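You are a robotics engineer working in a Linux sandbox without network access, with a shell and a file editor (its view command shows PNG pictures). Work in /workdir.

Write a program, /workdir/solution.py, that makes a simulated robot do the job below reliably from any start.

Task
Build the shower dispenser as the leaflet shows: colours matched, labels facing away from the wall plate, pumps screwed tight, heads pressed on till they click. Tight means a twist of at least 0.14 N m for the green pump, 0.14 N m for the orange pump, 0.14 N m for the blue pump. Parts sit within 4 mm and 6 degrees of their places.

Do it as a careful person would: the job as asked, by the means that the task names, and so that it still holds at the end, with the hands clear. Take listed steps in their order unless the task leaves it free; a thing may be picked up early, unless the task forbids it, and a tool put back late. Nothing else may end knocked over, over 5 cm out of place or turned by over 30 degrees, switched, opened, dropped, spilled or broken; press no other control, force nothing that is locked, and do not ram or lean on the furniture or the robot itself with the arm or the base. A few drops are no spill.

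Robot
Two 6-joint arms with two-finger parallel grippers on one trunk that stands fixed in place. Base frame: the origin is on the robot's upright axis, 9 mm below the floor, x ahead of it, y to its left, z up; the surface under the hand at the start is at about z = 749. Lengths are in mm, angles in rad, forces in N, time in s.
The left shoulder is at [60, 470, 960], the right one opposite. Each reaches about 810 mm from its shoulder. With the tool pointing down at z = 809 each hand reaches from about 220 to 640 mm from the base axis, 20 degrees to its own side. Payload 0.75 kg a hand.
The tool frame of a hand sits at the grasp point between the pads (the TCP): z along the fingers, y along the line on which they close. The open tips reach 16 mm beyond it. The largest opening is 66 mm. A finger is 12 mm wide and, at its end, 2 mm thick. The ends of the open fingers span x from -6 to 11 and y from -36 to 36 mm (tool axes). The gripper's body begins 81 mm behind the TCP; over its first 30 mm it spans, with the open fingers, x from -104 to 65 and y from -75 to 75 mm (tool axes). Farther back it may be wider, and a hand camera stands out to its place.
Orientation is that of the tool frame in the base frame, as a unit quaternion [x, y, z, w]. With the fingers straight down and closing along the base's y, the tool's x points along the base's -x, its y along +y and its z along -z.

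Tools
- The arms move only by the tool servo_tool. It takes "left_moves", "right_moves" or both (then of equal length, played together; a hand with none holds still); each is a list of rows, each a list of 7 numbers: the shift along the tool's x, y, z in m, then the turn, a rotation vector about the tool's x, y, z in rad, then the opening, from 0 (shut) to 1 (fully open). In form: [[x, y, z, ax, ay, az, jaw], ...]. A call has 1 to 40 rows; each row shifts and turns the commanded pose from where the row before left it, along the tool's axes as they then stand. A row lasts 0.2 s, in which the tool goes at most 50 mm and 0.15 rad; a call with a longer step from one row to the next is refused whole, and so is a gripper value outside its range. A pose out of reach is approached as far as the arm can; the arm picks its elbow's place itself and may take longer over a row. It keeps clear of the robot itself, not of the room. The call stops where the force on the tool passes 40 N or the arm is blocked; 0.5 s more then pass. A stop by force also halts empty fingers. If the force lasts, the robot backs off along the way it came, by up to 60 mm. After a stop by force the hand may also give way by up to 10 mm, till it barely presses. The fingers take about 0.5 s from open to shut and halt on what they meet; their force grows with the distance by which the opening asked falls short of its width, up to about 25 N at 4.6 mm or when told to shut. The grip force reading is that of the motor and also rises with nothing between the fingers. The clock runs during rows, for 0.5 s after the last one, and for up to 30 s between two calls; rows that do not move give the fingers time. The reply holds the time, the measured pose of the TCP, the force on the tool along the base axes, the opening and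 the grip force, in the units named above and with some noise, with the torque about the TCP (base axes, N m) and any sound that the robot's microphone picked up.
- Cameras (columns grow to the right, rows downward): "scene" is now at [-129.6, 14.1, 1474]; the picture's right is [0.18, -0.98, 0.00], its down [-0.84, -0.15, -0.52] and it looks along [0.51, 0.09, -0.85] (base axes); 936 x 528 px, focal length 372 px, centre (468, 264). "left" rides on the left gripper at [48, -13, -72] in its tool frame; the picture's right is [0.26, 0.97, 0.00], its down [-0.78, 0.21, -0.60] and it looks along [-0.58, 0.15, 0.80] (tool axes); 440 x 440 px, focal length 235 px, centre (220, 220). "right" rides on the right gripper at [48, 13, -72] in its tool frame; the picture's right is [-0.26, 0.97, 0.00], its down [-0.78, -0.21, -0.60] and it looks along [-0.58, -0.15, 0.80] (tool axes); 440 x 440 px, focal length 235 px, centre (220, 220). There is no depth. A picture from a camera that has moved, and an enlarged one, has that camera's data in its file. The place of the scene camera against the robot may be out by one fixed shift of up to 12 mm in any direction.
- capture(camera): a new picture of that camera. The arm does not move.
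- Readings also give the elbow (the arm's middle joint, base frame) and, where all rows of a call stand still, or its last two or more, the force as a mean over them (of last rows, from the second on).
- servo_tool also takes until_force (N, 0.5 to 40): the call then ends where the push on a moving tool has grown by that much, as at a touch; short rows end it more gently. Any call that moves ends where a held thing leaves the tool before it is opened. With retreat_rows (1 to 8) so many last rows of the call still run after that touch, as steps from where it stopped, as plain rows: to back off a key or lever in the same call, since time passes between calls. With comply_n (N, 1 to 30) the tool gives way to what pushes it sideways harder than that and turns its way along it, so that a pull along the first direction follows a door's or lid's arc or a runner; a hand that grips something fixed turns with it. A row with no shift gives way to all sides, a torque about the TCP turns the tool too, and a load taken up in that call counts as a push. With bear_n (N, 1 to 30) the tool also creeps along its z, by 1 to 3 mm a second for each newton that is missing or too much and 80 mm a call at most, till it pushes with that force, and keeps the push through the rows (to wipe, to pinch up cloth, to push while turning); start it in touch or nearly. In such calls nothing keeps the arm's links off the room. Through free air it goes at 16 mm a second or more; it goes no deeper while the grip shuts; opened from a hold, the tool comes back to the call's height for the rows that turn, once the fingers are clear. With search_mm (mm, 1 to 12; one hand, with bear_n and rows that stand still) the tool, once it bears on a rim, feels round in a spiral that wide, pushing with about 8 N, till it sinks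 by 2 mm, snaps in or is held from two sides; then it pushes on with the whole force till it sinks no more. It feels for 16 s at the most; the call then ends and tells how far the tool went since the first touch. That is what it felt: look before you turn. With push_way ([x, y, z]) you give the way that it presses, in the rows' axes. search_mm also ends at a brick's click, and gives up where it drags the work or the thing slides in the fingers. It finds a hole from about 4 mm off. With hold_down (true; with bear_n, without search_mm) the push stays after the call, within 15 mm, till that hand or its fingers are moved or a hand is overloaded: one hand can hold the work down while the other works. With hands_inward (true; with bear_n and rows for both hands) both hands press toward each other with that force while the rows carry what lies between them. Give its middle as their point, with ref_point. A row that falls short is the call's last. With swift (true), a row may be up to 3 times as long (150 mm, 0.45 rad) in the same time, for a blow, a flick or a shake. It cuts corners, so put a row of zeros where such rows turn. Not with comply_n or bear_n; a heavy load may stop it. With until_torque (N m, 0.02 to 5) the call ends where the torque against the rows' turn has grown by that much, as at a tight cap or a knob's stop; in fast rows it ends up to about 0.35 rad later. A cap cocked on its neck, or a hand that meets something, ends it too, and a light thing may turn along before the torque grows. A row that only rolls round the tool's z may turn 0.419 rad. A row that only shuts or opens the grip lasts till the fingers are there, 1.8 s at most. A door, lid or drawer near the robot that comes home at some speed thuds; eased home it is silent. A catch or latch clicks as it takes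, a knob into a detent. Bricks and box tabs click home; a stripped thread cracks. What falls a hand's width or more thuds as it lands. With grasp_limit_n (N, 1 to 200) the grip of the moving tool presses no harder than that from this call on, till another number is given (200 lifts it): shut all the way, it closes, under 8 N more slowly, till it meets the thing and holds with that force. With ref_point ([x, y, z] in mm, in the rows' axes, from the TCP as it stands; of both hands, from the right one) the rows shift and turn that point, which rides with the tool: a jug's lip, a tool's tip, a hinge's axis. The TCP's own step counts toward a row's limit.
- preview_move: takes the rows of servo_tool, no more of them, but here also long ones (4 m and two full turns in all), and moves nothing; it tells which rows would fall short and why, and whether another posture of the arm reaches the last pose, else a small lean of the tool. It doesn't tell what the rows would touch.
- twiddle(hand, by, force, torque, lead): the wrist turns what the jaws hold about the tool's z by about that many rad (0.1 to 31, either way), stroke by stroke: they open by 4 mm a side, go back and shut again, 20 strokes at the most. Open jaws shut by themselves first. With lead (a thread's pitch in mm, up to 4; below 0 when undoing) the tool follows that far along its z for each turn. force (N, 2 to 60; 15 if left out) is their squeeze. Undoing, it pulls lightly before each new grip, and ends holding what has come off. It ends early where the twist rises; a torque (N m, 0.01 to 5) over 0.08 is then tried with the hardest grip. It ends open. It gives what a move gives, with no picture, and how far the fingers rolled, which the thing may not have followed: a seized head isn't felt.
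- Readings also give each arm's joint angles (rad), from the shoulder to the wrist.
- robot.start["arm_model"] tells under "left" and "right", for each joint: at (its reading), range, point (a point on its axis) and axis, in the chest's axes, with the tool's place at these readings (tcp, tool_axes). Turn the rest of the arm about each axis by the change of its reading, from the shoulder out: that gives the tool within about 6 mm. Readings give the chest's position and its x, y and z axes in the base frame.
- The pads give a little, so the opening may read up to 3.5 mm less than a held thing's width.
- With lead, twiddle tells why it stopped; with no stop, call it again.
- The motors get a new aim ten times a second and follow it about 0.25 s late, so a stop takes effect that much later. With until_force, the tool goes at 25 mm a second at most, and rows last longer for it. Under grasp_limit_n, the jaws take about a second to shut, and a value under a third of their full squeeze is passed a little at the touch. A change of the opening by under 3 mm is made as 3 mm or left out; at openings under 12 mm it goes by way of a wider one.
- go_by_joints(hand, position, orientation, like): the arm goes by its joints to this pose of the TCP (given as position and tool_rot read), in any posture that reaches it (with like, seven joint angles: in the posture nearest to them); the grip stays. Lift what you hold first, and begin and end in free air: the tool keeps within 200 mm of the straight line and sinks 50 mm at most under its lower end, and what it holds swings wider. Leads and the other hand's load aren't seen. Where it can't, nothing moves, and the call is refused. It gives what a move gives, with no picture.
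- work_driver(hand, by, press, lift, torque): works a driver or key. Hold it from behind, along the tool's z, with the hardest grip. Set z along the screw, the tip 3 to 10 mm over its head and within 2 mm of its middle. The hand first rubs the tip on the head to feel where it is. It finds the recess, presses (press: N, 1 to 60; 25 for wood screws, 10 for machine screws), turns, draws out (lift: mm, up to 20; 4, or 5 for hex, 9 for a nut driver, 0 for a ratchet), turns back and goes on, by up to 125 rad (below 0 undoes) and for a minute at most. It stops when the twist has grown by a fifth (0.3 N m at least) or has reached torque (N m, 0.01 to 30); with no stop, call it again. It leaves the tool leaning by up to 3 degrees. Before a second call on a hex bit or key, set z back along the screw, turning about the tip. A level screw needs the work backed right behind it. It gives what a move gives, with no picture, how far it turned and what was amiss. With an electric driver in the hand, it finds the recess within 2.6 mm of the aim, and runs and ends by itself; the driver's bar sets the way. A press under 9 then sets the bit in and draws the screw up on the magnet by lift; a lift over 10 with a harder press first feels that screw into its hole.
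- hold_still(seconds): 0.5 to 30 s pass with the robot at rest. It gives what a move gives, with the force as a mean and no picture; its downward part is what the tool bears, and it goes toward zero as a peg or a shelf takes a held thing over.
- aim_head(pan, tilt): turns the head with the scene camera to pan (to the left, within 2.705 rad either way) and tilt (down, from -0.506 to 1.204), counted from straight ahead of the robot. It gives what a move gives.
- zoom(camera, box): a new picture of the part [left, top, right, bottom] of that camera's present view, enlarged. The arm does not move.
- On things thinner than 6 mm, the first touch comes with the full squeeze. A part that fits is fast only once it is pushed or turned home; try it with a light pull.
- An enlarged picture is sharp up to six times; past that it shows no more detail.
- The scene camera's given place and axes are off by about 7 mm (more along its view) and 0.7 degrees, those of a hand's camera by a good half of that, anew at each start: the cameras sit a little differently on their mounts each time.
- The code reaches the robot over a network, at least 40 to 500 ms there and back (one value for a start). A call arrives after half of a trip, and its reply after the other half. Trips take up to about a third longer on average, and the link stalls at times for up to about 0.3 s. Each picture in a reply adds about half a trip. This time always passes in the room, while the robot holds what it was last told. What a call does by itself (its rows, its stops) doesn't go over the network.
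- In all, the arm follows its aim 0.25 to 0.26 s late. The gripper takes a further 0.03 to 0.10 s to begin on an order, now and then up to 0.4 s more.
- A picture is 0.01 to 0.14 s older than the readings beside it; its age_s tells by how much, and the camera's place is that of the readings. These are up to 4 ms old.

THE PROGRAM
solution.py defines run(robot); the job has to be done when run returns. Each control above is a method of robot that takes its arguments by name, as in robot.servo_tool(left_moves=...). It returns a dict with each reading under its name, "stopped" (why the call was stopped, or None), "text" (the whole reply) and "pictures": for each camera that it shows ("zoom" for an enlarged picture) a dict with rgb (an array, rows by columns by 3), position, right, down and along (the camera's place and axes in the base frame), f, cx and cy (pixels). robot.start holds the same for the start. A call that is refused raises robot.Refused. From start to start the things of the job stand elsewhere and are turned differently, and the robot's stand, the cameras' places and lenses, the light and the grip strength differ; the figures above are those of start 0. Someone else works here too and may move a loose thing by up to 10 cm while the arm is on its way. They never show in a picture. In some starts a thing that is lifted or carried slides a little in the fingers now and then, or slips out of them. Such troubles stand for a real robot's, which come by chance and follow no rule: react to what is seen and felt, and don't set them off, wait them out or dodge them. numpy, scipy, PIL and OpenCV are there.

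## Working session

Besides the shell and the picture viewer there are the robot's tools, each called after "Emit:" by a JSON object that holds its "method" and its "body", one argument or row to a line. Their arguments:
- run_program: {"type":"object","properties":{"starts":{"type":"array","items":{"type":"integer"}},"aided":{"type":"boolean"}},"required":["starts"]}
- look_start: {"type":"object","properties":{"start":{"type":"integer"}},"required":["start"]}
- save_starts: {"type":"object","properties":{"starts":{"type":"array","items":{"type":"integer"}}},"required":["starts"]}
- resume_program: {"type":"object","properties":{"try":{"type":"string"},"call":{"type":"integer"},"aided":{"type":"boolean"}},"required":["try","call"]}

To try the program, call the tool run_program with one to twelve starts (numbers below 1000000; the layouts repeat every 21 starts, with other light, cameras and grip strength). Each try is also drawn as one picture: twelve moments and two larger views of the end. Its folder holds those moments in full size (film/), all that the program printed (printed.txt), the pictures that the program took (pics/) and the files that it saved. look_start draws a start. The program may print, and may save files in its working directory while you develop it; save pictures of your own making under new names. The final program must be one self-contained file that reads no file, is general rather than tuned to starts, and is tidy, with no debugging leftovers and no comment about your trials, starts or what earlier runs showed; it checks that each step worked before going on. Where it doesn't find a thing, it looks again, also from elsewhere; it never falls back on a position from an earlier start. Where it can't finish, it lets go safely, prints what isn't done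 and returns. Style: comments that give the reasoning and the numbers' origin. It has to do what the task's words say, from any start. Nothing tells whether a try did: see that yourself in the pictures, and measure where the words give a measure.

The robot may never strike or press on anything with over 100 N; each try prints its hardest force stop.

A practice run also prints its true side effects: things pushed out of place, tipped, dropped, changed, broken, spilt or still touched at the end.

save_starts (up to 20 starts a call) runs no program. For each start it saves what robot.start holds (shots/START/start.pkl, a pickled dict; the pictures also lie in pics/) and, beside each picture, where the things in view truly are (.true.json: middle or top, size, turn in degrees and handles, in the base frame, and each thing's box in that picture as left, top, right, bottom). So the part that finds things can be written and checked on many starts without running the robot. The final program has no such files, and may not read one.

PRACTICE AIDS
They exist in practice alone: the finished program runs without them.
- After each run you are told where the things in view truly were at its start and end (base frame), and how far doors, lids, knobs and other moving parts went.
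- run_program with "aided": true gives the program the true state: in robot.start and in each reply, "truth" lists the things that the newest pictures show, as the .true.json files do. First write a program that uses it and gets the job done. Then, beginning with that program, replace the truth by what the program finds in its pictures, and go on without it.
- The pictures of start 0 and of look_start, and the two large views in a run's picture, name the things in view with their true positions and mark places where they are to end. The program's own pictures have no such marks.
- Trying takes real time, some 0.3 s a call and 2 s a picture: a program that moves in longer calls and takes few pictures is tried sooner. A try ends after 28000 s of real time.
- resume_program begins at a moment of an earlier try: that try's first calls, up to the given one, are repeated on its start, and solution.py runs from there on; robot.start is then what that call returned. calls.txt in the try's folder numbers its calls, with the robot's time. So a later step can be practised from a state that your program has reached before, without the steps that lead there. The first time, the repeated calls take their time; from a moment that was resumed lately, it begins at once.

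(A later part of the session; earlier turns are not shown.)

```bash
cd /workdir && awk '$1>=587 && $1<=680' runs/045_start2/trace.txt | cut -c1-190 | head -120
```

```text
587  1073     mv l   [ 346.  110. 1000.] miss [0.8 0.5 0.3] [ 0 -1  0 -5 -1  2] F [ 2 -3 -7] op 47.5
587  1073 STAGE screw the orange pump tight cpu 88
588  1077     mv l   [343.  31. 949.] miss [ 0.5 -0.5  0.1] [ -1   6 -11   2   8  -8] F [-9 14 -3] op 47.5
589  1077   look l br:0.75 pl:0.66 gpu:0.71 opu:0.73 gco:0.61 oco:0.81 bco:0.77 bpu:0.79 bpu:0.79
590  1079     mv l   [343.  32. 921.] miss [0.  0.1 0.1] [-1  3 -5  1  6  9] F [1 0 5] op 47.5
591  1081     mv l   [343.  33. 907.] miss [0.2 0.4 0. ] [ 0  1 -2 -1  4 -2] F [ 1 -1  5] op 47.5
592  1082     mv l   [342.  32. 898.] miss [-0.6 -0.2 -0.6] [ 2 -3  8 -1 -9  3] F [ 2 -1  3] op 47.5
594  1098     mv l T [342.  33. 894.] miss [ 0.3  0.9 -0.7] [-2 -1  5  0 -3 12] F [0 1 5] op 31.5
595  1099     mv l T [341.  33. 894.] miss [-0.4 -0.1 -0.4] [  0   1   0   2   0 -10] F [0 0 6] op 31.5
597  1102     mv l   [340.  33. 916.] miss [-0.9 -0.9 -1.2] [  2  -2   8   0 -11   2] F [ 2 -3 -6] op 47.5
598  1102   look l br:0.36 br:0.37 pl:0.79 bco:0.66 ghe:0.83 bpu:0.76 bpu:0.76
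598  1102   SCREW blue pump [ -0.6   0.2 135.6] None 0.00
600  1114     mv l   [343.  33. 918.] miss [ 1.1  0.1 -0.1] [-2  5 -9  0  8 -8] F [-5  8  1] op 47.5
601  1115     mv l   [341.  33. 904.] miss [-1.4  0.4  0.4] [ 3 -1  0 -3  6 10] F [1 0 5] op 47.5
602  1117     mv l   [342.  32. 894.] miss [-0.5 -0.  -1.8] [  0  -2  10   1 -11   3] F [ 1 -2  5] op 47.5
604  1127     mv l T [342.  33. 891.] miss [ 0.  -0.3 -0.8] [ 0 -1  4  0 -7  4] F [ 0 -2  6] op 31.4
605  1128     mv l T [342.  33. 891.] miss [-0.3 -0.1 -0.4] [ 1  1  0  0  0 -2] F [ 2 -1  6] op 31.4
607  1131     mv l   [342.  32. 916.] miss [ 0.2 -0.6  0.1] [  0  -2   3   0  -6 -10] F [ 1 -4 -7] op 48.4
608  1131   look l br:0.33 br:0.33 pl:0.82 bco:0.72 ghe:0.83 bpu:0.80 bpu:0.80
608  1131   SCREW blue pump [ -0.6   0.2 132.8] None 0.00
610  1142     mv l   [343.  32. 915.] miss [ 0.4 -0.7 -0.4] [-1  5 -8  4  5  3] F [-4  7  0] op 48.4
611  1144     mv l   [343.  33. 901.] miss [ 0.1  0.5 -0.3] [-1  0  1  2  0  2] F [0 0 5] op 48.4
612  1145     mv l   [343.  33. 893.] miss [0.5 0.4 0. ] [-1  1 -1  0  2  1] F [ 0 -2  5] op 48.4
615  1156     mv l T [342.  32. 890.] miss [-0.8 -0.8 -0.7] [ 3  0  3 -3 -5  0] F [-2  3  6] op 31.5
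616  1157     mv l T [342.  32. 890.] miss [-0.1 -0.1 -0.5] [0 1 0 0 0 0] F [ 2 -4  9] op 31.5
618  1160     mv l   [344.  31. 912.] miss [ 0.9 -1.  -1.1] [ 1  4 -2 -3 -4 -7] F [ 0 -3 -7] op 47.5
619  1160   look l br:0.36 br:0.40 pl:0.82 bco:0.71 ghe:0.78 bpu:0.80 bpu:0.79
619  1160   SCREW blue pump [ -0.6   0.2 130.1] None 0.00
621  1172     mv l   [341.  34. 913.] miss [-2.   1.6  0.8] [ 1 -7  9  2  2 -2] F [ 4 -8 -2] op 47.5
622  1173     mv l   [344.  31. 898.] miss [ 1.6 -2.1 -0.5] [  0  13 -21  -2  11   3] F [ 0 -1  4] op 47.5
623  1174     mv l   [342.  33. 888.] miss [-0.6  0.7 -2.5] [ 0  1  7  1 -5 -1] F [ 2 -3  4] op 47.5
624  1176     mv l   [342.  33. 886.] miss [-0.5  0.8 -2.2] [ 0  0  7 -1 -5  0] F [-4  4  1] op 47.5
625  1177     mv l   [343.  30. 892.] miss [ 0.1 -2.1  1.6] [ 1  0 -6  2 -1 -3] F [-8 11 -2] op 47.5
626  1178     mv l   [343.  32. 892.] miss [-0.3 -0.7  1.4] [ 1 -3  0  0 -2  1] F [-8 12 -1] op 47.5
628  1186    < servo_tool stopped in row 18 (left hand): the torque grew by the amount asked; the commanded pose is now the measured one ['stopped in row 18 (left hand): the torque grew by t
628  1186     mv l T [348.  33. 892.] miss [4.6 1.1 2.1] [  -7    0   -7   -5    2 3375] F [-7 13 -3] op 31.8
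629  1187     mv l T [348.  33. 892.] miss [-0.2  0.4 -0.6] [-2  0  2  4 -1  4] F [ 1 -1  2] op 31.8
632  1190   TWIST 0.08 0.04 0.01
635  1194   TWIST 0.31 0.22 0.24
636  1195     mv l T [350.  33. 892.] miss [ 1.5 -0.6  0.9] [-1  0 -4 -1 -2  3] F [-7 11 -5] op 31.8
638  1198     mv l   [353.  29. 930.] miss [ 2.  -3.1 11.3] [  1 -17  -8  -2  -5   4] F [ 2 -2 -7] op 47.9
639  1198   look l br:0.07!13 pl:0.11 pl:0.06 opu:0.00 opu:0.48!25 oco:0.00 oco:0.36!25 bpu:0.74 bpu:0.76 LOST ['pl']
639  1198   SCREW blue pump [ -0.6   0.2 130.1] stopped in row 18 (l 0.26
640  1202     mv l   [ 352.   30. 1005.] miss [0.1 0.8 0.1] [-1 -3  5  0 -2 -3] F [-10  17  -6] op 47.9
640  1202 STAGE screw the blue pump tight cpu 92
640  1202  plan green head left w 22 at [428.4 224.5 752.9] tilt 30 q [0.4 0.8 1.5 0.4 1.2 0.8] cost 0.7
641  1205    < servo_tool stopped in row 12 (left hand): the force on the tool passed its limit at 42 N (the readings are from after the stop); the commanded pose is now the measured one ['s
641  1205     mv l   [416. 136. 893.] miss [-23.1 -97.   71.7] [ 220  -78 -151  -36   56 -169] F [-4  3 -3] op 65.9
641  1205 SETBACK the left arm was stopped: stopped in row 12 (left hand): the force on the tool passed its limit at 42 N (the readings are from after the stop); the commanded pose is now th
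641  1205 STAGE setback cpu 92
641  1205  plan green head left w 22 at [428.4 224.5 752.9] tilt 30 q [0.4 0.8 1.5 0.4 1.2 0.8] cost 0.6
642  1207    < servo_tool stopped in row 6 (left hand): the force on the tool passed its limit at 40 N (the readings are from after the stop); the commanded pose is now the measured one ['st
642  1207     mv l   [429. 178. 864.] miss [-10.3 -55.4  42.7] [ 89 -59 -45  78  14 -89] F [-1 -1  2] op 65.9
642  1207 SETBACK the left arm was stopped: stopped in row 6 (left hand): the force on the tool passed its limit at 40 N (the readings are from after the stop); the commanded pose is now the
642  1207 STAGE setback cpu 92
642  1207  plan green head left w 22 at [428.4 224.5 752.9] tilt 30 q [0.4 0.8 1.5 0.4 1.2 0.8] cost 0.5
643  1208    < servo_tool None ['stops so far: 2, the hardest at 42 N']
643  1208     mv l   [432. 185. 864.] miss [ -7.4 -48.2  42. ] [ 73 -68 -27  78   1 -86] F [  8 -17  34] op 65.9
644  1208   look l br:0.02 br:0.09!23 pl:0.04 pl:0.03!27 gco:0.00 gco:0.14!27 ghe:0.00 ghe:0.00 LOST ['br', 'pl', 'gco', 'ghe']
645  1208   look l ghe:0.00 ghe:0.00 LOST ['ghe']
645  1208 SETBACK the green head is not where it was ['fit_head', 'fit', 'bring', 'pick', 'confirm']
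645  1208 STAGE setback cpu 94
646  1215    < servo_tool None ['stops so far: 2, the hardest at 42 N']
646  1215     mv l   [ 276.  642. 1091.] miss [-24.5   0.4  31.3] [  48  -72  -30 -140   90  150] F [8 6 3] op 65.9
652  1215   look s gbo:0.01 gbo:0.01 obo:0.00 obo:0.00 bbo:0.00 bbo:0.00 br:0.01 br:0.02 pl:0.03 pl:0.10!39 gpu:0.00 gpu:0.00!13 opu:0.00 opu:0.00 bpu:0.00 bpu:0.00 gco:0.00 gco:0.00 oco:0.0
652  1215   SEARCH green head [500.  333.8 747.1]
653  1229    < servo_tool None ['stops so far: 2, the hardest at 42 N']
653  1229     mv l   [475. 391. 863.] miss [-5.3  0.7 -5.3] [-1  5 13 -1  1  0] F [-8  0  3] op 65.9
654  1229   look l ghe:0.00 ghe:0.00 LOST ['ghe']
654  1229  plan green head left w 22 at [525.7 358.7 753.6] tilt 0 q [ 0.3  0.7  1.6 -0.1  0.8  0.4] cost 0.2
655  1232    < servo_tool None ['stops so far: 2, the hardest at 42 N']
655  1232     mv l   [550. 356. 877.] miss [27.9  0.9 46.5] [-19 -67 -46   8 -22  33] F [-9  4 30] op 65.9
656  1232   look l +ghe:0.74 ghe:0.60 ghe:0.60
656  1232  plan green head left w 22 at [530.5 356.5 753.6] tilt 0 q [ 0.3  0.7  1.5 -0.1  0.9  0.3] cost 0.3
657  1234    < servo_tool stopped in row 3 (left hand): the force on the tool passed its limit at 41 N (the readings are from after the stop); the commanded pose is now the measured one ['st
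657  1234     mv l   [552. 344. 880.] miss [23.1 -8.7 92.3] [   2 -166  -39   10   50   50] F [ 0 -1  1] op 35.3
658  1236    < servo_tool None ['stops so far: 3, the hardest at 42 N']
658  1236     mv l   [552. 359. 885.] miss [2.3 3.3 7.5] [ -6 -14  -1  -5   0  -1] F [15 -3 -4] op 35.0
658  1236 SETBACK the left arm was stopped: stopped in row 3 (left hand): the force on the tool passed its limit at 41 N (the readings are from after the stop); the commanded pose is now the
658  1236 STAGE setback cpu 103
658  1236  plan green head left w 22 at [530.5 356.5 753.6] tilt 0 q [ 0.3  0.7  1.5 -0.1  0.9  0.3] cost 0.1
659  1237    < servo_tool None ['heard: thud', 'stops so far: 3, the hardest at 42 N']
659  1237     mv l   [525. 351. 832.] miss [-2.2 -2.1  0.8] [ 5 -7 10  1 -5  4] F [1 1 3] op 65.9
660  1237   look l ghe:0.00 ghe:0.07!17 LOST ['ghe']
661  1237   look l ghe:0.00 ghe:0.14!24 LOST ['ghe']
661  1237 SETBACK the green head is not where it was ['fit_head', 'fit', 'bring', 'pick', 'confirm']
661  1237 STAGE setback cpu 104
662  1242    < servo_tool None ['stops so far: 3, the hardest at 42 N']
662  1242     mv l   [ 302.  639. 1059.] miss [ 1.8 -2.7 -1.2] [13  4  0 -3  2 12] F [8 4 2] op 65.9
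668  1242   look s gbo:0.00 gbo:0.00 obo:0.00 obo:0.00 bbo:0.00 bbo:0.00 br:0.00 br:0.01 pl:0.05 pl:0.04 gpu:0.00 gpu:0.00 opu:0.00 opu:0.00 bpu:0.00 bpu:0.00 gco:0.00 gco:0.00 oco:0.00 oco:
668  1242   SEARCH green head [631.2 277.5 747.1]
669  1258    < servo_tool None ['stops so far: 3, the hardest at 42 N']
669  1258     mv l   [583. 327. 868.] miss [-0.4  1.   2. ] [-1 -5  1 -4  3  4] F [-11   2   3] op 65.9
670  1258   look l 
671  1265    < servo_tool None ['stops so far: 3, the hardest at 42 N']
671  1265     mv l   [560. 325. 849.] miss [ 2.7  2.5 -0.5] [-5  5 -6 -3 -2 -4] F [-14   5   1] op 65.9
672  1265   look l +ghe:0.72 ghe:0.51
674  1271    < servo_tool None ['stops so far: 3, the hardest at 42 N']
674  1271     mv l   [ 300.  641. 1060.] miss [0.3 0.1 0.3] [-1  1 -2  2  1 -3] F [8 6 2] op 65.9
680  1271   look s gbo:0.00 gbo:0.00 obo:0.00 obo:0.00 bbo:0.00 bbo:0.00 br:0.00 br:0.01 pl:0.06 pl:0.08!15 gpu:0.00 gpu:0.01!31 opu:0.00 opu:0.00 bpu:0.00 bpu:0.01!23 gco:0.00 gco:0.00 oco:
680  1271   SEARCH green head [597.5 281.2 747.1]
```

```bash
cd /workdir && for r in 042_start15 042_start8 045_start12 045_start14 045_start17 045_start2; do echo $r; grep -E "SCREW|TWIST" runs/$r/trace.txt | cut -c10-100 | awk '{printf "%s | ", $0} /SCREW/{printf "\n"}' | sed 's/  */ /g' | cut -c1-260; done
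```

```text
042_start15
 SCREW green pump [ 0.2 -0.3 135.7] None 0.00 | 
 SCREW green pump [ 0.2 -0.3 132.8] None 0.00 | 
 SCREW green pump [ -0. -0.3 130.2] None 0.00 | 
 TWIST 0.14 0.08 0.11 | TWIST 0.09 0.12 0.1 | TWIST 0.21 0.22 0.22 | TWIST 0.24 0.22 0.22 | TWIST 0.24 0.26 0.23 | TWIST 0.27 0.31 0.27 | SCREW green pump [ 0.1 -0.2 129. ] stopped in row 12 (l 0.28 | 
 SCREW orange pump [ -0.2 0. 134.8] None 0.00 | 
 SCREW orange pump [ -0.2 -0.1 132.1] None 0.00 | 
 SCREW orange pump [ -0.3 -0.3 129.3] None 0.00 | 
 TWIST 0.1 0.03 0.04 | TWIST 0.16 0.15 0.08 | TWIST 0.26 0.27 0.23 | SCREW orange pump [ -0.2 -0.3 128.6] stopped in row 13 (l 0.26 | 
 SCREW blue pump [ -0. 0.4 135.5] None 0.00 | 
 SCREW blue pump [ -0.2 0.2 132.5] None 0.00 | 
 SCREW blue pump [ -0.2 -0.2 129.4] None 0.00 | 
 TWIST 0.05 0.02 0.0 | TWIST 0.21 0.16 0.15 | TWIST 0.18 0.17 0.18 | TWIST 0.32 0.34 0.29 | SCREW blue pump [ -0.1 -0.3 129.3] stopped in row 13 (l 0.32 | 
042_start8
 SCREW green pump [ 0.6 0.3 135.3] None 0.00 | 
 SCREW green pump [ 0.7 0.4 132.4] None 0.00 | 
 SCREW green pump [ 0.9 0.4 129.7] None 0.00 | 
 TWIST 0.15 0.07 0.07 | TWIST 0.06 0.03 0.01 | TWIST 0.17 0.15 0.13 | TWIST 0.17 0.17 0.23 | TWIST 0.21 0.22 0.25 | TWIST 0.25 0.27 0.29 | SCREW green pump [ 0.7 0.4 129.2] stopped in row 12 (r 0.27 | 
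 SCREW orange pump [ 0.3 -0.6 134.8] None 0.00 | 
 SCREW orange pump [ 0.4 -0.8 132. ] None 0.00 | 
 SCREW orange pump [ 0.3 -0.8 129.7] None 0.00 | 
 TWIST 0.12 0.12 0.04 | TWIST 0.32 0.35 0.3 | SCREW orange pump [ 0.1 -0.8 128.9] stopped in row 14 (r 0.32 | 
 SCREW blue pump [ -0. 0.8 135.7] None 0.00 | 
 SCREW blue pump [ 0. 0.6 132.7] None 0.00 | 
 SCREW blue pump [ -0.1 0.6 130.3] None 0.00 | 
 TWIST 0.1 0.08 0.05 | TWIST 0.18 0.15 0.17 | TWIST 0.13 0.12 0.16 | TWIST 0.27 0.26 0.25 | SCREW blue pump [ -0.4 0.5 129.2] stopped in row 12 (r 0.26 | 
045_start12
 SCREW green pump [ -0.2 -0.3 135.3] None 0.00 | 
 SCREW green pump [ -0. -0.3 132.7] None 0.00 | 
 SCREW green pump [ 0.4 -0.3 129.9] None 0.00 | 
 TWIST 0.1 0.08 0.06 | TWIST 0.22 0.24 0.24 | TWIST 0.27 0.24 0.28 | SCREW green pump [ 0.4 -0.2 129.1] stopped in row 12 (l 0.26 | 
 SCREW orange pump [ -0.4 -0.5 135.7] None 0.00 | 
 SCREW orange pump [ -0.3 -0.5 133.3] None 0.00 | 
 SCREW orange pump [ -0.2 -0.5 129.8] None 0.00 | 
 TWIST 0.05 0.03 0.08 | TWIST 0.07 0.06 0.02 | TWIST 0.28 0.26 0.25 | SCREW orange pump [ -0.3 -0.2 129.5] stopped in row 13 (l 0.26 | 
 SCREW blue pump [ 0.3 0.5 135.2] None 0.00 | 
 SCREW blue pump [ 0.5 0.5 132.6] None 0.00 | 
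 SCREW blue pump [ 0.7 0.5 129.6] None 0.00 | 
 TWIST 0.09 0.06 0.02 | TWIST 0.24 0.24 0.19 | TWIST 0.28 0.28 0.24 | SCREW blue pump [ 0.6 0.4 129.3] stopped in row 13 (l 0.26 | 
045_start14
 SCREW green pump [ -0.4 -0.1 135.8] None 0.00 | 
 SCREW green pump [ -0.4 -0.1 133. ] None 0.00 | 
 SCREW green pump [ -0.4 -0.2 130.4] None 0.00 | 
 TWIST 0.15 0.12 0.09 | TWIST 0.06 0.08 0.07 | TWIST 0.46 0.43 0.44 | SCREW green pump [ -0.7 -0.1 128.5] stopped in row 17 (l 0.44 | 
 SCREW orange pump [ 0.2 0.6 135.2] None 0.00 | 
 SCREW orange pump [ 0.3 0.6 132.4] None 0.00 | 
 SCREW orange pump [ 0.4 0.7 129.9] None 0.00 | 
 TWIST 0.13 0.14 0.12 | TWIST 0.22 0.2 0.19 | TWIST 0.24 0.22 0.2 | TWIST 0.25 0.22 0.23 | TWIST 0.25 0.28 0.28 | SCREW orange pump [ 0.1 0.4 128.9] stopped in row 13 (l 0.27 | 
 SCREW blue pump [ -0.3 0.9 135.5] None 0.00 | 
 SCREW blue pump [ -0.3 0.8 132.9] None 0.00 | 
 SCREW blue pump [ -0.3 0.6 130. ] None 0.00 | 
 TWIST 0.07 0.02 0.01 | TWIST 0.31 0.28 0.28 | SCREW blue pump [ -0.4 0.6 129. ] stopped in row 13 (l 0.29 | 
045_start17
 SCREW green pump [ 0. -0.4 135.8] None 0.00 | 
 SCREW green pump [ 0.1 -0.3 132.9] None 0.00 | 
 SCREW green pump [ 0.2 -0.3 130.2] None 0.00 | 
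 TWIST 0.09 0.09 0.07 | TWIST 0.18 0.1 0.06 | TWIST 0.21 0.1 0.12 | TWIST 0.22 0.24 0.23 | TWIST 0.21 0.21 0.23 | TWIST 0.23 0.24 0.24 | TWIST 0.34 0.27 0.32 | SCREW green pump [ 0. -0.2 129.1] stopped in row 13 (r 0.31 | 
 TWIST -0.06 -0.04 -0.05 | TWIST 0.03 -0.05 -0.02 | TWIST -0.04 -0.02 -0.03 | TWIST -0.02 -0.01 -0.01 | TWIST 0.04 0.04 0.05 | TWIST 0.08 0.07 0.09 | TWIST 0.06 0.03 0.1 | TWIST 0.06 0.05 0.08 | TWIST 0.01 0.05 0.03 | SCREW orange pump [ -0.2 -0.2 135.3] None 
 SCREW orange pump [ 0. -0.1 132.6] None 0.00 | 
 SCREW orange pump [ 0.1 -0.1 129.7] None 0.00 | 
 TWIST 0.14 0.14 0.06 | TWIST 0.18 0.13 0.11 | TWIST 0.15 0.2 0.16 | TWIST 0.36 0.32 0.3 | SCREW orange pump [ -0.2 -0.1 128.7] stopped in row 12 (r 0.33 | 
 SCREW blue pump [ 0.2 -0.1 135.6] None 0.00 | 
 SCREW blue pump [ -0. -0.1 133.2] None 0.00 | 
 SCREW blue pump [ -0.2 -0.1 130.3] None 0.00 | 
 TWIST 0.09 0.09 0.05 | TWIST 0.25 0.26 0.25 | SCREW blue pump [ -0.2 -0.1 130.2] stopped in row 12 (r 0.25 | 
045_start2
 SCREW green pump [ 0.4 0.3 135.5] None 0.00 | 
 SCREW green pump [ 0.3 0.3 132.8] None 0.00 | 
 SCREW green pump [ 0. 0.3 130.7] None 0.00 | 
 TWIST 0.04 -0.05 -0.0 | TWIST 0.15 0.1 0.05 | TWIST 0.38 0.28 0.22 | SCREW green pump [ -0.2 0.2 129.6] stopped in row 12 (l 0.29 | 
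 SCREW orange pump [ 0.8 0. 135.9] None 0.00 | 
 SCREW orange pump [ 0.8 0.1 133. ] None 0.00 | 
 SCREW orange pump [ 0.9 0.2 130.2] None 0.00 | 
 TWIST 0.08 0.05 0.02 | TWIST 0.3 0.3 0.32 | SCREW orange pump [ 0.9 0. 129.2] stopped in row 15 (l 0.31 | 
 SCREW blue pump [ -0.6 0.2 135.6] None 0.00 | 
 SCREW blue pump [ -0.6 0.2 132.8] None 0.00 | 
 SCREW blue pump [ -0.6 0.2 130.1] None 0.00 | 
 TWIST 0.08 0.04 0.01 | TWIST 0.31 0.22 0.24 | SCREW blue pump [ -0.6 0.2 130.1] stopped in row 18 (l 0.26 | 
```

```bash
cd /workdir && for r in 042_start15 042_start8 045_start12 045_start14 045_start17; do echo $r $(grep -c look runs/$r/trace.txt); grep -E "LOST" runs/$r/trace.txt | cut -c1-200 | head -24; done
```

```text
042_start15 277
444   822   look r bbo:0.78 pl:0.69 gpu:0.58 opu:0.67 opu:0.62 gco:0.24 gco:0.00!30 oco:0.73 bco:0.75 obo:0.38 obo:0.40 LOST ['gco'] in hand [ 0.4 -0.4  1.  -0.2  2.2  0.6]
451   831   look r bbo:0.78 pl:0.71 gpu:0.47 opu:0.59 opu:0.61 gco:0.16 gco:0.00!23 oco:0.72 bco:0.73 obo:0.48 obo:0.48 LOST ['gco'] in hand [ 0.4 -0.4  0.9 -0.2  2.   0.5]
606  1084   look l br:0.23 br:0.19 pl:0.82 oco:0.63 bco:0.82 bpu:0.81 LOST ['br']
1199  2223   look l br:0.23 br:0.21 pl:0.84 gpu:0.75 gco:0.77 oco:0.82 ghe:0.85 LOST ['br']
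1252  2323   look l br:0.20 br:0.17 pl:0.81 opu:0.69 bpu:0.72 gco:0.34 oco:0.81 bco:0.82 ohe:0.84 LOST ['br']
1265  2352   look r gbo:0.09 gbo:0.10 br:0.23 br:0.26 bhe:1.00 LOST ['gbo', 'br'] in hand [ 0.2  0.  -0.1 -0.2  0.1 -0.6]
042_start8 165
 12     9   look s +gbo:0.87 +obo:0.87 +bbo:0.83 +ra:0.80 +br:0.79 +pl:0.82 +opu:0.83 +bpu:0.83 +gco:0.87 +oco:0.87 +bco:0.87 +ghe:0.85 +ohe:0.84!20 LOST ['gpu', 'bhe']
 20    47   look r bbo:0.20 bbo:0.23 br:0.73 pl:0.57 LOST ['bbo']
 46   110   look r pl:1.08 bhe:0.15 bhe:0.15 LOST ['bhe'] in hand [1.6 0.2 0.2 0.3 0.4 0.1]
 52   118   look r bhe:0.18 bhe:0.05 pl:0.67 pl:0.67 LOST ['bhe']
 64   134   look r br:0.93 ghe:0.00 ghe:0.00 LOST ['ghe'] in hand [ 0.7  0.1 -0.2 -0.3  0.5 -0.3]
137   255   look l obo:0.90 opu:0.68 bpu:0.03 bpu:0.03 LOST ['bpu'] in hand [-1.7  0.1  1.2 -0.9  0.5 -0.1]
172   307   look r bhe:0.19 bhe:0.19 pl:0.71 pl:0.70 LOST ['bhe']
180   317   look r pl:1.07 bhe:0.24 bhe:0.20 LOST ['bhe'] in hand [-2.2 -0.2 -0.3 -0.3 -0.2 -0.3]
699  1253   look r bhe:0.11 bhe:0.02!22 LOST ['bhe']
700  1253   look r bhe:0.08 bhe:0.00 LOST ['bhe']
045_start12 185
 12     9   look s +gbo:0.84 +obo:0.83 +bbo:0.85 +ra:0.79 +br:0.79 +pl:0.79 +gpu:0.83 +opu:0.80 +bpu:0.75 +gco:0.87 +oco:0.85 +bco:0.86 +ohe:0.85 +bhe:0.80 LOST ['ghe']
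 14    29   look r br:0.24 br:0.10!21 opu:0.80 LOST ['br']
351   518   look r br:0.38 br:0.42 gpu:0.15 gpu:0.14 opu:0.70 opu:0.70 oco:0.70 obo:0.69 obo:0.68 LOST ['gpu'] in hand [-0.3  0.2  1.1  0.3  1.   0.5]
375   551   look r bpu:0.67 bpu:0.60 bhe:0.09!26 bhe:0.10 LOST ['bhe'] in hand [-0.2  0.1  1.3  0.1 -0.1  0.9]
467   709   look l pl:0.83 gpu:0.42 opu:0.62 bpu:0.73 bpu:0.74 gco:0.11 gco:0.11 oco:0.73 bco:0.75 LOST ['gco'] in hand [-1.4  0.  -0.9  0.5  0.3  0.7]
045_start14 247
 14    32   look r pl:0.22 pl:0.24 opu:0.53 bpu:0.03!18 ghe:0.78 ohe:0.85 bhe:0.33!26 bhe:0.61 LOST ['pl']
 85   173   look r gbo:0.04 gbo:0.03 obo:0.56 bbo:0.04 bbo:0.02 br:0.89 pl:0.76 bpu:0.70 oco:0.82 bco:0.72 LOST ['gbo', 'bbo'] in hand [-0.5 -0.  -1.6  0.2 -0.2 -0.5]
456   848   look l obo:0.47 bbo:0.08 bbo:0.08 pl:0.83 opu:0.73 oco:0.81 bco:0.83 LOST ['bbo'] in hand [ 0.4  0.3  0.7 -0.1  0.1 -0. ]
634  1131   look l bbo:0.82!13 br:0.18 br:0.11 opu:0.69 opu:0.69 LOST ['br']
681  1206   look l bpu:0.75 bpu:0.78 bco:0.61 bbo:0.23 bbo:0.24 LOST ['bbo'] in hand [-0.6  0.9 -0.8 -0.   1.1 -0.2]
688  1214   look l pl:0.69 bpu:0.77 bpu:0.79 bco:0.28 bco:0.05 bbo:0.26 bbo:0.27 LOST ['bbo'] in hand [-0.8  1.  -0.5 -0.   0.8 -0.2]
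045_start17 175
 12    12   look s +gbo:0.69 +obo:0.87 +bbo:0.87 +ra:0.86 +br:0.76 +pl:0.78 +gpu:0.81 +opu:0.75 +bpu:0.84 +gco:0.86 +oco:0.87 +bco:0.86 +ohe:0.87 +bhe:0.84 LOST ['ghe']
 89   206   look l gbo:0.93 br:0.73 opu:0.00 opu:0.00 oco:0.84 bco:0.82 ghe:0.78 LOST ['opu'] in hand [-0.6  0.2  1.3 -0.3  0.1 -0.5]
297   643   look r oco:0.00 oco:0.00 LOST ['oco']
300   648   look r bco:0.81 oco:0.00 oco:0.00 LOST ['oco']
301   648   look r oco:0.00 oco:0.00 LOST ['oco']
304   662   look l +oco:0.73 oco:0.00 oco:0.00 LOST ['oco']
305   662   look l oco:0.00 oco:0.00 LOST ['oco']
710  1553   look r br:0.15 br:0.20 pl:0.84 gpu:0.78 gco:0.80 ghe:0.84 LOST ['br']
783  1685   look r br:0.17 br:0.17 pl:0.85 opu:0.72 bpu:0.76 oco:0.80 bco:0.78 bhe:0.81 LOST ['br']
```

```bash
cd /workdir && awk '$1>=33 && $1<=110' runs/045_start14/trace.txt | cut -c1-170 | grep -v "stops so far" | head -70; cat src/40_kinematics.py
```

```text
 33    80   look l obo:0.84
 33    80 STAGE find the parts cpu 18
 33    80 STAGE get at the parts cpu 19
 33    80   SITE 13.277778430375818 [400. 240.] -30.00000000000003
 33    80  plan bracket right w 3 at [ 586.2 -166.   791.4] tilt 30 q [ 0.4  1.1  0.7  0.5  1.3 -1.6] cost 3.8
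 33    80   ASIDE blue pump
 33    80  plan blue pump right w 34 at [ 437.  -199.1  776.9] tilt 16 q [0.5 0.6 1.8 0.4 0.7 0. ] cost 2.3
 34    90     mv l   [ 301.  641. 1058.] miss [ 1.3 -0.8 -1.8] [ 6  1  5 -2 -8  3] F [8 7 2] op 66.1
 35    94     mv r   [ 438. -214.  849.] miss [ 2.  -0.4 -0.4] [-4  6 -8  4  5 -1] F [-8 -6  2] op 66.1
 36    94   look r bbo:0.81 br:0.66 pl:0.70 gpu:0.73 opu:0.77 gco:0.74 oco:0.79 bhe:0.67 bpu:0.81
 36    94  plan blue pump right w 34 at [ 438.2 -198.2  774.8] tilt 16 q [0.5 0.6 1.8 0.4 0.7 0. ] cost 2.1
 37    97     mv r   [ 438. -210.  808.] miss [ 0.6 -0.6  1. ] [-2  0 -5 -3  9  1] F [1 0 4] op 47.0
 38    99     mv r   [ 437. -207.  799.] miss [0.2 0.9 0.3] [ 2 -2  3  1 -8  3] F [4 1 5] op 47.0
 39    99   look r bpu:0.77
 40   101     mv r   [ 438. -206.  783.] miss [-0.4 -0.5  0.3] [ 0  0 -3 -7  8 11] F [-8 -4  5] op 47.0
 41   102     mv r T [ 439. -204.  775.] miss [0.3 0.7 0.1] [  0  -3   7  10 -13 -13] F [-3 -2  5] op 47.0
 42   104  gripped blue pump 31.9 of 34 force 33.0
 43   106     mv r   [ 438. -204.  811.] miss [0.1 0.9 0.9] [  0  -5   7  11 -12 -18] F [ 2  1 -8] op 31.9
 44   106   look r br:0.59 pl:0.70 opu:0.04 opu:0.34 bpu:0.90 ghe:0.70!17 bhe:0.60 in hand [ 1.9  0.6 -1.  -0.3  0.1 -1.1]
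 44   106  bring blue pump relay [350.   55.  751.3] -120
 45   110     mv r   [343.  38. 803.] miss [-0.8  1.6 -1.7] [  0  12 -18   8  14  -7] F [ -8 -13   2] op 31.9
 46   110   look r obo:0.83 bpu:0.91 oco:0.80 bco:0.72 in hand [ 2.2  0.3 -1.  -0.3  0.1 -1.1]
 47   112     mv r   [345.  34. 778.] miss [ 0.9 -1.5  0.2] [-1 -3  4 -6  0  6] F [2 1 3] op 31.9
 48   114     mv r   [345.  34. 770.] miss [ 0.5 -1.   0.3] [-1 -5 10 -4 -9  6] F [0 0 5] op 31.9
 49   115     mv r T [346.  37. 760.] miss [0.9 1.1 0.9] [ 0  0 -4 -2 -1 -3] F [ -7 -14   5] op 31.9
 51   118     mv r   [342.  30. 834.] miss [-0.1  0.2 -0. ] [-1 -1  2  4 -3 -7] F [10 17 -5] op 44.9
 52   118   look r obo:0.83 pl:0.63 oco:0.82 bco:0.78 bpu:0.81
 52   118  plan bracket right w 21 at [ 565.4 -162.8  768.6] tilt 20 q [ 0.6  0.9  1.2 -0.2  0.7  0.5] cost 0.5
 53   123     mv r   [ 550. -176.  841.] miss [-0.1 -1.7  0.2] [-2 -4  8 -3 -5  2] F [15 11 -4] op 65.8
 54   123   look r bbo:0.76 gpu:0.77 ghe:0.77 br:0.79 br:0.79
 54   123  plan bracket right w 21 at [ 564.3 -163.5  768.6] tilt 20 q [ 0.6  0.9  1.2 -0.2  0.7  0.5] cost 0.4
 55   125     mv r   [ 554. -173.  812.] miss [-0.5  0.8  1.2] [ 2 -1 -3  1  5  1] F [-11  -7   4] op 33.9
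 56   127     mv r   [ 557. -173.  804.] miss [0.8 0.8 0.5] [ 1  4 -9 -1  6  1] F [-12  -7   4] op 33.9
 57   127   look r br:0.75
 58   129     mv r   [ 561. -172.  776.] miss [-0.3  1.1  0.2] [ 3  1 -2 -4  2  1] F [-10  -6   5] op 33.9
 59   130     mv r T [ 562. -174.  767.] miss [-0.2 -1.2 -0.7] [-1  0  2 -2  0  1] F [-11  -7   4] op 33.9
 60   132  gripped bracket 20.6 of 21 force 33.2
 61   134     mv r   [ 561. -176.  796.] miss [-0.9 -3.2 -7. ] [-5 10  4  4 -4 -4] F [ 11   7 -13] op 20.6
 62   134   look r br:0.89 in hand [ 0.7  0.1  1.5 -0.2 -0.9 -0. ]
 62   134  bring bracket relay [ 510.  -220.   734.1] -90
 63   136     mv r   [ 512. -268.  813.] miss [ 0.8 -2.2  2.1] [ -5  -5  -1   5   6 -11] F [1 0 1] op 20.6
 64   136   look r br:0.85 in hand [ 0.7  0.1  1.5 -0.2 -0.7 -0. ]
 65   139     mv r   [ 511. -265.  785.] miss [-1.6  2.1  0.8] [ 6 -3  3 -2  1  6] F [0 0 2] op 20.6
 66   140     mv r   [ 511. -266.  776.] miss [-0.6  0.4 -0.5] [  0   1   0   7   1 -12] F [0 1 2] op 20.6
 67   141     mv r T [ 514. -265.  767.] miss [1.1 1.4 2.2] [  3  -5   4 -13 -10  15] F [-9 -5  5] op 20.6
 69   146     mv r   [ 500. -264.  844.] miss [1.6 1.2 3.5] [ -1  -8   3   1 -12   9] F [ 8  5 -7] op 33.6
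 70   146   look r gpu:0.50 br:0.79 br:0.79
 70   146  plan bracket right w 3 at [ 541.1 -219.9  788.7] tilt 10 q [ 0.5  0.9  1.  -0.1  1.3  2.1] cost 0.9
 71   150     mv r   [ 539. -221.  866.] miss [ 0.3 -0.3  1.3] [ 0 -4  3 -1 -3 -2] F [-17 -11   0] op 65.8
 72   150   look r pl:0.50 gpu:0.71 opu:0.02 opu:0.43 ghe:0.81 ohe:0.71 bhe:0.40 bhe:0.41 br:0.74 br:0.76
 72   150  plan bracket right w 3 at [ 540.4 -221.   789. ] tilt 10 q [ 0.5  0.9  1.  -0.1  1.3  2.1] cost 0.5
 73   153     mv r   [ 538. -223.  835.] miss [-0.6  0.8  0.1] [ 2  1 -2  1  3 10] F [2 1 4] op 15.7
 74   155     mv r   [ 540. -225.  827.] miss [1.8 0.1 0. ] [ -1   5 -10  -2   2  -7] F [2 1 4] op 15.7
 75   156     mv r   [ 537. -226.  823.] miss [-1.  -1.5 -3.2] [ 0  4  5 -4 -1  2] F [4 2 2] op 15.7
 76   157     mv r   [ 539. -224.  831.] miss [0.7 0.9 4.5] [ 0 -7 -2  1  2  3] F [17 10 -3] op 15.7
 77   158     mv r   [ 538. -224.  827.] miss [-0.3  0.7 -0.1] [ 1 -2  4  2 -5 -5] F [19 12 -4] op 15.7
 78   158   look r br:0.72
 79   160     mv r   [ 537. -226.  795.] miss [-1.4  0.7 -4.1] [ 2  9 -2  0  1  3] F [-8 -4  2] op 15.7
 80   162     mv r T [ 539. -227.  793.] miss [ 0.3 -0.   1.5] [-1  0 -5  1  7 -1] F [1 0 4] op 15.7
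 81   163  gripped bracket 3.2 of 3 force 33.0
 82   165     mv r   [ 537. -229.  822.] miss [-1.  -1.  -4.5] [-1  9 -1  0  2 -1] F [  4   3 -11] op 3.2
 83   165   look r br:0.89 pl:0.47 ghe:0.70 bhe:0.69 in hand [-0.3  0.  -1.5  0.1 -0.2 -0.6]
 83   165  bring bracket relay [510.  -55.  734.4] 90
 84   173     mv r   [477. -58. 840.] miss [-2.2  0.6  3. ] [ 4 -9  6 -2  3  3] F [-16 -14  -2] op 3.2
 85   173   look r gbo:0.04 gbo:0.03 obo:0.56 bbo:0.04 bbo:0.02 br:0.89 pl:0.76 bpu:0.70 oco:0.82 bco:0.72 LOST ['gbo', 'bbo'] in hand [-0.5 -0.  -1.6  0.2 -0.2 -0.5]
 86   175     mv r   [480. -61. 810.] miss [ 1.7 -0.7 -0.1] [-2  1 -2 -3 -2 -1] F [0 0 1] op 3.2
 87   177     mv r   [479. -61. 802.] miss [-0.3 -0.6 -0.4] [-1  1 -1  1  3  0] F [1 2 2] op 3.2
 88   178     mv r T [481. -61. 793.] miss [ 1.8 -0.2  2.4] [-2 -2 -4 -2  2  4] F [-2 -2  4] op 3.2
 90   182     mv r   [482. -65. 876.] miss [2.4 2.1 8.3] [  0 -13  -2   2  -7   1] F [10 10 -5] op 16.2
 91   182   look r gbo:0.81 bbo:0.28 bbo:0.41 pl:0.69 bpu:0.76 gco:0.81 oco:0.83 bco:0.74 br:0.60 br:0.60

# ---------------------------------------------------------------------------------------------
# Arm kinematics. Link lengths and joint ranges are those of robot.start["arm_model"], whose third
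# joint is a dummy; the six others are waist, shoulder, elbow, forearm roll, wrist pitch and roll.
# ---------------------------------------------------------------------------------------------

UPPER_ARM, UPPER_ARM_KINK, FOREARM, HAND = 305.85, 0.19596, 300.0, 199.8
# The ranges keep a margin, and keep the elbow and the wrist bent, away from their singular postures.
JOINT_LOW = np.array([-1.3, -1.1, 0.42, -2.8, 0.25, -2.92])
JOINT_HIGH = np.array([1.6, 1.2, 2.9, 2.8, 2.12, 2.92])


def chain(side, q):
    """Points and axes of the six joints, and the tool's pose, by the nominal model (side: right 1, left -1)."""
    waist = shift(60, -470 * side, 960) @ turn("z", side * q[0])
    elbow = waist @ turn("y", q[1] + UPPER_ARM_KINK) @ shift(z=UPPER_ARM) @ turn("y", q[2] - UPPER_ARM_KINK)
    wrist = elbow @ shift(z=FOREARM) @ turn("z", side * q[3])
    tool = wrist @ turn("y", q[4]) @ turn("z", side * q[5]) @ shift(z=HAND)
    points = np.array([T[:3, 3] for T in (waist, waist, elbow, wrist, wrist, wrist)])
    axes = np.array([side * waist[:3, 2], waist[:3, 1], waist[:3, 1],
                     side * wrist[:3, 2], wrist[:3, 1], side * tool[:3, 2]])
    return points, axes, tool


def joints_for(side, tools):
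    """Joint angles for tool poses (one or an array) by the nominal model; out of reach, the arm points at them."""
    wrist = tools[..., :3, 3] - HAND * tools[..., :3, 2] - (60, -470 * side, 960)
    span = np.minimum(np.linalg.norm(wrist, axis=-1), UPPER_ARM + FOREARM - 2)
    waist = np.arctan2(wrist[..., 1], wrist[..., 0])
    lift = np.arccos(np.clip((UPPER_ARM ** 2 + span ** 2 - FOREARM ** 2) / (2 * UPPER_ARM * span), -1, 1))
    bend = np.arccos(np.clip((span ** 2 - UPPER_ARM ** 2 - FOREARM ** 2) / (2 * UPPER_ARM * FOREARM), -1, 1))
    shoulder = np.arccos(unit(wrist)[..., 2]) - lift
    cw, sw, cp, sp = (f(a)[..., None] for a in (waist, shoulder + bend) for f in (np.cos, np.sin))
    outward = cw * tools[..., 0, :3] + sw * tools[..., 1, :3]
    x = cp * outward - sp * tools[..., 2, :3]
    y = cw * tools[..., 1, :3] - sw * tools[..., 0, :3]
    z = sp * outward + cp * tools[..., 2, :3]
    return np.stack([side * waist, shoulder - UPPER_ARM_KINK, bend + UPPER_ARM_KINK,
                     side * np.arctan2(y[..., 2], x[..., 2]), np.arccos(np.clip(z[..., 2], -1, 1)),
                     side * np.arctan2(z[..., 1], -z[..., 0])], -1)


def within_range(q):
    return ((q > JOINT_LOW) & (q < JOINT_HIGH)).all(-1)


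def limited(q):
    """The nearest angles that the joints can take, using up the ranges' margins."""
    return np.clip(q, JOINT_LOW - 0.08, JOINT_HIGH + 0.02)


def weight_torques(side, q):
    """Torque (N m) of the arm's own weight on each joint, taking 0.8 kg for each of its three links."""
    points, axes, tool = chain(side, q)
    middles = ((points[1] + points[2]) / 2, (points[2] + points[3]) / 2, carry(tool, (-10, 0, -110)))
    torques = np.zeros(6)
    for middle, joints in zip(middles, (2, 3, 6)):
        arm = (middle - points) / 1000
        torques[:joints] += 7.8 * (arm[:, 0] * axes[:, 1] - arm[:, 1] * axes[:, 0])[:joints]
    return torques
```

```bash
cd /workdir && awk '$1>=91 && $1<=135' runs/045_start14/trace.txt | cut -c1-170 | grep -v "None \['stops so far" | head -60; awk '$1>=295 && $1<=320' runs/045_start17/trace.txt | cut -c1-170 | head -40
```

```text
 91   182   look r gbo:0.81 bbo:0.28 bbo:0.41 pl:0.69 bpu:0.76 gco:0.81 oco:0.83 bco:0.74 br:0.60 br:0.60
 91   182  plan bracket left w 3 at [483.6 -53.  786.6] tilt 40 q [0.8 1.1 0.8 0.7 0.8 1.9] cost 5.9
 91   182   ASIDE green collar
 91   182  plan green collar left w 37 at [535.6 105.  753.3] tilt 20 q [ 0.7  0.9  1.2  0.1  0.7 -0.2] cost 0.8
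 92   189     mv r   [ 300. -641. 1062.] miss [0.3 0.6 1.8] [ 7  1 -7 -7  8  5] F [ 8 -5  4] op 16.2
 93   194     mv l   [522. 102. 831.] miss [-0.  -2.7  2.9] [ 2 -1 -8  5  5  0] F [-11   8   2] op 66.1
 94   194   look l gbo:0.82 bbo:0.69 br:0.64!18 gco:0.71 gco:0.71
 94   194  plan green collar left w 37 at [535.9 102.7 753.9] tilt 20 q [ 0.7  0.9  1.2  0.1  0.7 -0.2] cost 0.4
 95   197     mv l   [528. 101. 788.] miss [ 0.5  1.1 -0.6] [-1  2 -3 -4  4  0] F [-12  10   4] op 49.9
 96   198     mv l   [529.  98. 781.] miss [ 0.3 -1.2  0.1] [-1  3 -5  9  2 -8] F [-12   8   5] op 49.9
 97   198   look l gco:0.65
 98   200     mv l   [532.  99. 766.] miss [1.3 2.5 0.9] [ -2  -5   7 -11  -5  12] F [-11   9   5] op 49.9
 99   202     mv l T [531.  96. 756.] miss [-0.1  0.7 -0.9] [ 0  0  4 -6 -5  5] F [-12  10   4] op 49.9
100   203  gripped green collar 36.0 of 37 force 33.2
101   205     mv l   [531.  96. 791.] miss [-0.2  0.9 -1. ] [-3  1  1  7  1 -2] F [ 15 -13  -8] op 36.0
102   205   look l bbo:0.80 gco:1.02 in hand [ 0.3 -0.6  0.2  0.1 -0.2 -0.2]
102   205  bring green collar relay [470.  385.  734.7] -75
103   211     mv l   [470. 375. 800.] miss [-0.7 -0.1 -0.2] [ 2  0  2 -2  1  1] F [-4  0  4] op 35.1
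104   211   look l gco:1.05 in hand [ 0.3 -0.6  0.3  0.  -0.4 -0.1]
105   213     mv l   [473. 374. 773.] miss [ 1.6 -0.8  0.3] [ 0  1 -4  1 -2 -4] F [-10   4   4] op 35.1
106   214     mv l   [472. 374. 764.] miss [ 1.3 -0.9 -0.8] [ 0  2 -3  0 -5 -1] F [-10   4   3] op 35.1
107   216     mv l T [470. 375. 755.] miss [-1.3 -0.1  0.9] [ 0 -6  7  3 -3  0] F [ 3 -1  4] op 35.1
109   220     mv l   [471. 362. 827.] miss [-0.8 -0.8 -1.3] [ 3  6 -4 -2  6  6] F [ 2  1 -8] op 48.1
110   220   look l gco:0.83
110   220  plan bracket left w 3 at [482.2 -54.4 787. ] tilt 40 q [0.8 1.1 0.8 0.7 0.8 1.9] cost 5.4
111   224     mv l   [479. -34. 862.] miss [0.8 0.3 1.6] [-1 -4  2 -1 -3 -5] F [-14  13   2] op 66.1
112   224   look l bbo:0.84 pl:0.82 opu:0.05 opu:0.59 bpu:0.75 oco:0.76 br:0.73 br:0.73
112   224  plan bracket left w 3 at [481.4 -55.1 786.7] tilt 40 q [0.8 1.1 0.8 0.7 0.8 1.9] cost 5.0
113   227     mv l   [475. -46. 832.] miss [-1.8 -0.5  1.3] [ 2 -5  7  6  0  6] F [-14  13   4] op 16.5
114   228     mv l   [477. -47. 822.] miss [ 0.6  1.2 -0.9] [ -3   1   2   3   1 -15] F [-14  13   5] op 16.5
115   228   look l br:0.65
116   230     mv l   [478. -59. 798.] miss [ 0.9 -0.7  1.1] [ -1   4 -13  -3   8   8] F [-15  15   4] op 16.5
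117   232     mv l T [475. -61. 790.] miss [-1.4 -0.1 -0.2] [ 2 -2  4 -3  1  6] F [-12  11   6] op 16.5
118   233  gripped bracket 3.2 of 3 force 32.4
119   237     mv l T [453. -35. 789.] miss [-1.3 -0.4 -2.3] [ 2  3  2  1 -4 -2] F [ 17 -16 -10] op 3.2
120   239     mv l   [450. -32. 812.] miss [ -4.    2.9 -12.7] [ 3 13 10 -7 -3  6] F [  3  -3 -14] op 3.2
121   239   look l br:0.88 pl:0.86 opu:0.38 opu:0.36 in hand [-0.7 -0.1  0.4 -0.1  0.2 -0.1]
121   239  bring bracket GOAL [400.  240.  734.4] -30
122   241    < servo_tool stopped in row 4 (left hand): the force on the tool passed its limit at 40 N (the readings are from after the stop); the commanded pose is now t
122   241     mv l   [444. -31. 822.] miss [  29.1 -289.4   -7.5] [  231    25   -18   730 -1028  1866] F [ 2 -2 -2] op 3.2
122   241 SETBACK the left arm was stopped: stopped in row 4 (left hand): the force on the tool passed its limit at 40 N (the readings are from after the stop); the comma
122   241 STAGE setback cpu 33
123   242  bring bracket relay [510.  165.  734.4] 105
124   244    < servo_tool stopped in row 3 (left hand): the force on the tool passed its limit at 49 N (the readings are from after the stop); the commanded pose is now t
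124   244     mv l   [446.  -7. 802.] miss [ -32.7 -163.1  -30.7] [ 273  329 -544 -278  168  363] F [-12  10   1] op 3.2
125   246     mv l   [454. -39. 842.] miss [-0.1 -3.7  5.4] [  3   0 -16   1   9   7] F [-13  13  -2] op 3.2
126   249     mv l T [455. -37. 794.] miss [ 0.2 -1.6  2.6] [ 3 -3 -3 -5 -2  1] F [ 1 -1  1] op 3.2
128   252     mv l   [457. -12. 872.] miss [ 1.3 -1.2  7.1] [  0 -12   5  13  -9 -20] F [ 15 -14  -5] op 16.2
129   257     mv l   [ 298.  641. 1062.] miss [-1.9 -0.9  2. ] [  0 -10   3  -2   2   2] F [9 6 2] op 16.2
135   257   look s gbo:0.87 obo:0.86 bbo:0.88 br:0.80 pl:0.79 gpu:0.62!37 gpu:0.77 opu:0.16 opu:0.61 bpu:0.80 gco:0.85 oco:0.84 bco:0.85 ghe:0.84 ohe:0.85 bhe:0.87
135   257   SITE 4.900089054137197 [400. 260.] -30.00000000000003
135   257  plan bracket left w 3 at [456.  -31.7 788.4] tilt 40 q [0.8 0.9 1.1 0.8 0.7 1.8] cost 1.6
295   642     mv r   [342.   3. 783.] miss [ 0.6 -0.3 -1.7] [-1  1  4  0 -9  7] F [ 0 -1  4] op 49.7
296   643     mv r   [341.   3. 776.] miss [-0.2 -0.2 -1. ] [-1  2  0  4 -1 -4] F [ 0 -1  3] op 49.7
297   643   look r oco:0.00 oco:0.00 LOST ['oco']
298   646     mv r   [343.   0. 830.] miss [-0.1  1.4  1.7] [  1   2 -10   3   8  -7] F [ 2  0 -8] op 49.7
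298   646 SETBACK the orange collar has moved ['fit_collar', 'fit', 'bring', 'pick', 'grip']
298   646 STAGE setback cpu 48
298   646  plan orange collar right w 37 at [351.3  -1.4 753.1] tilt 10 q [ 1.   0.9  1.3 -0.   0.8 -0.3] cost 0.2
299   648     mv r   [343.  -1. 828.] miss [1.6 0.  0.3] [-2  4 -8 -3  7  0] F [10 18 -4] op 65.5
300   648   look r bco:0.81 oco:0.00 oco:0.00 LOST ['oco']
301   648   look r oco:0.00 oco:0.00 LOST ['oco']
301   648  plan orange collar left w 37 at [347.6 445.2 754.7] tilt 54 q [ 0.5  0.7  1.9 -0.6  1.3  2.8] cost 2.1
302   657     mv r   [ 295. -643. 1056.] miss [-5.  -1.5 -4. ] [-19  -8  21   7 -10 -16] F [-1  1  3] op 65.5
303   662     mv l   [353. 411. 821.] miss [ 0.7 -1.  -0.2] [ 1  1 -4  2  0  4] F [-1  0  4] op 66.0
304   662   look l +oco:0.73 oco:0.00 oco:0.00 LOST ['oco']
305   662   look l oco:0.00 oco:0.00 LOST ['oco']
305   662 SETBACK the orange collar is not where it was ['fit_collar', 'fit', 'bring', 'pick', 'confirm']
305   662 STAGE setback cpu 49
306   670     mv l   [ 299.  641. 1061.] miss [-1.   0.1  0.8] [ 0 -3  0 -3  2  0] F [ 3  2 -4] op 66.0
312   670   look s gbo:0.79 obo:0.81!20 bbo:0.76 br:0.67 pl:0.84 gpu:0.80 opu:0.82 bpu:0.84 gco:0.80 oco:0.00 oco:0.00 bco:0.86 ghe:0.86 ohe:0.87 bhe:0.84 +oco:0.85
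312   670  plan orange collar right w 37 at [311.5 -61.9 753. ] tilt 10 q [ 1.   0.7  1.7  0.   0.6 -0.4] cost 0.5
313   684     mv r   [302. -58. 831.] miss [0.5 3.  2.4] [ 4 -1 -6 -4 -3  1] F [-1  0  4] op 65.5
314   684   look r bpu:0.85 oco:0.84
314   684  plan orange collar right w 37 at [311.4 -61.8 753. ] tilt 10 q [ 1.   0.7  1.7  0.   0.6 -0.4] cost 0.2
315   687     mv r   [298. -60. 781.] miss [-3.3 -3.6 -4.3] [ 1  6  5  5  9 -2] F [-2 -4  5] op 49.7
316   689     mv r   [302. -55. 778.] miss [0.6 1.1 0.6] [ 1 -1  0 -2 -5  0] F [ 1 -1  5] op 49.7
317   689   look r oco:0.81
318   692     mv r   [303. -53. 761.] miss [ 1.2  1.8 -0.7] [-2  5 -7  7 -1 -5] F [ -6 -11   4] op 49.7
319   693     mv r T [303. -55. 756.] miss [ 1.9 -0.6  2.2] [-2 -4 -2 -7  6  5] F [2 2 5] op 49.7
320   695  gripped orange collar 35.6 of 37 force 32.5
```

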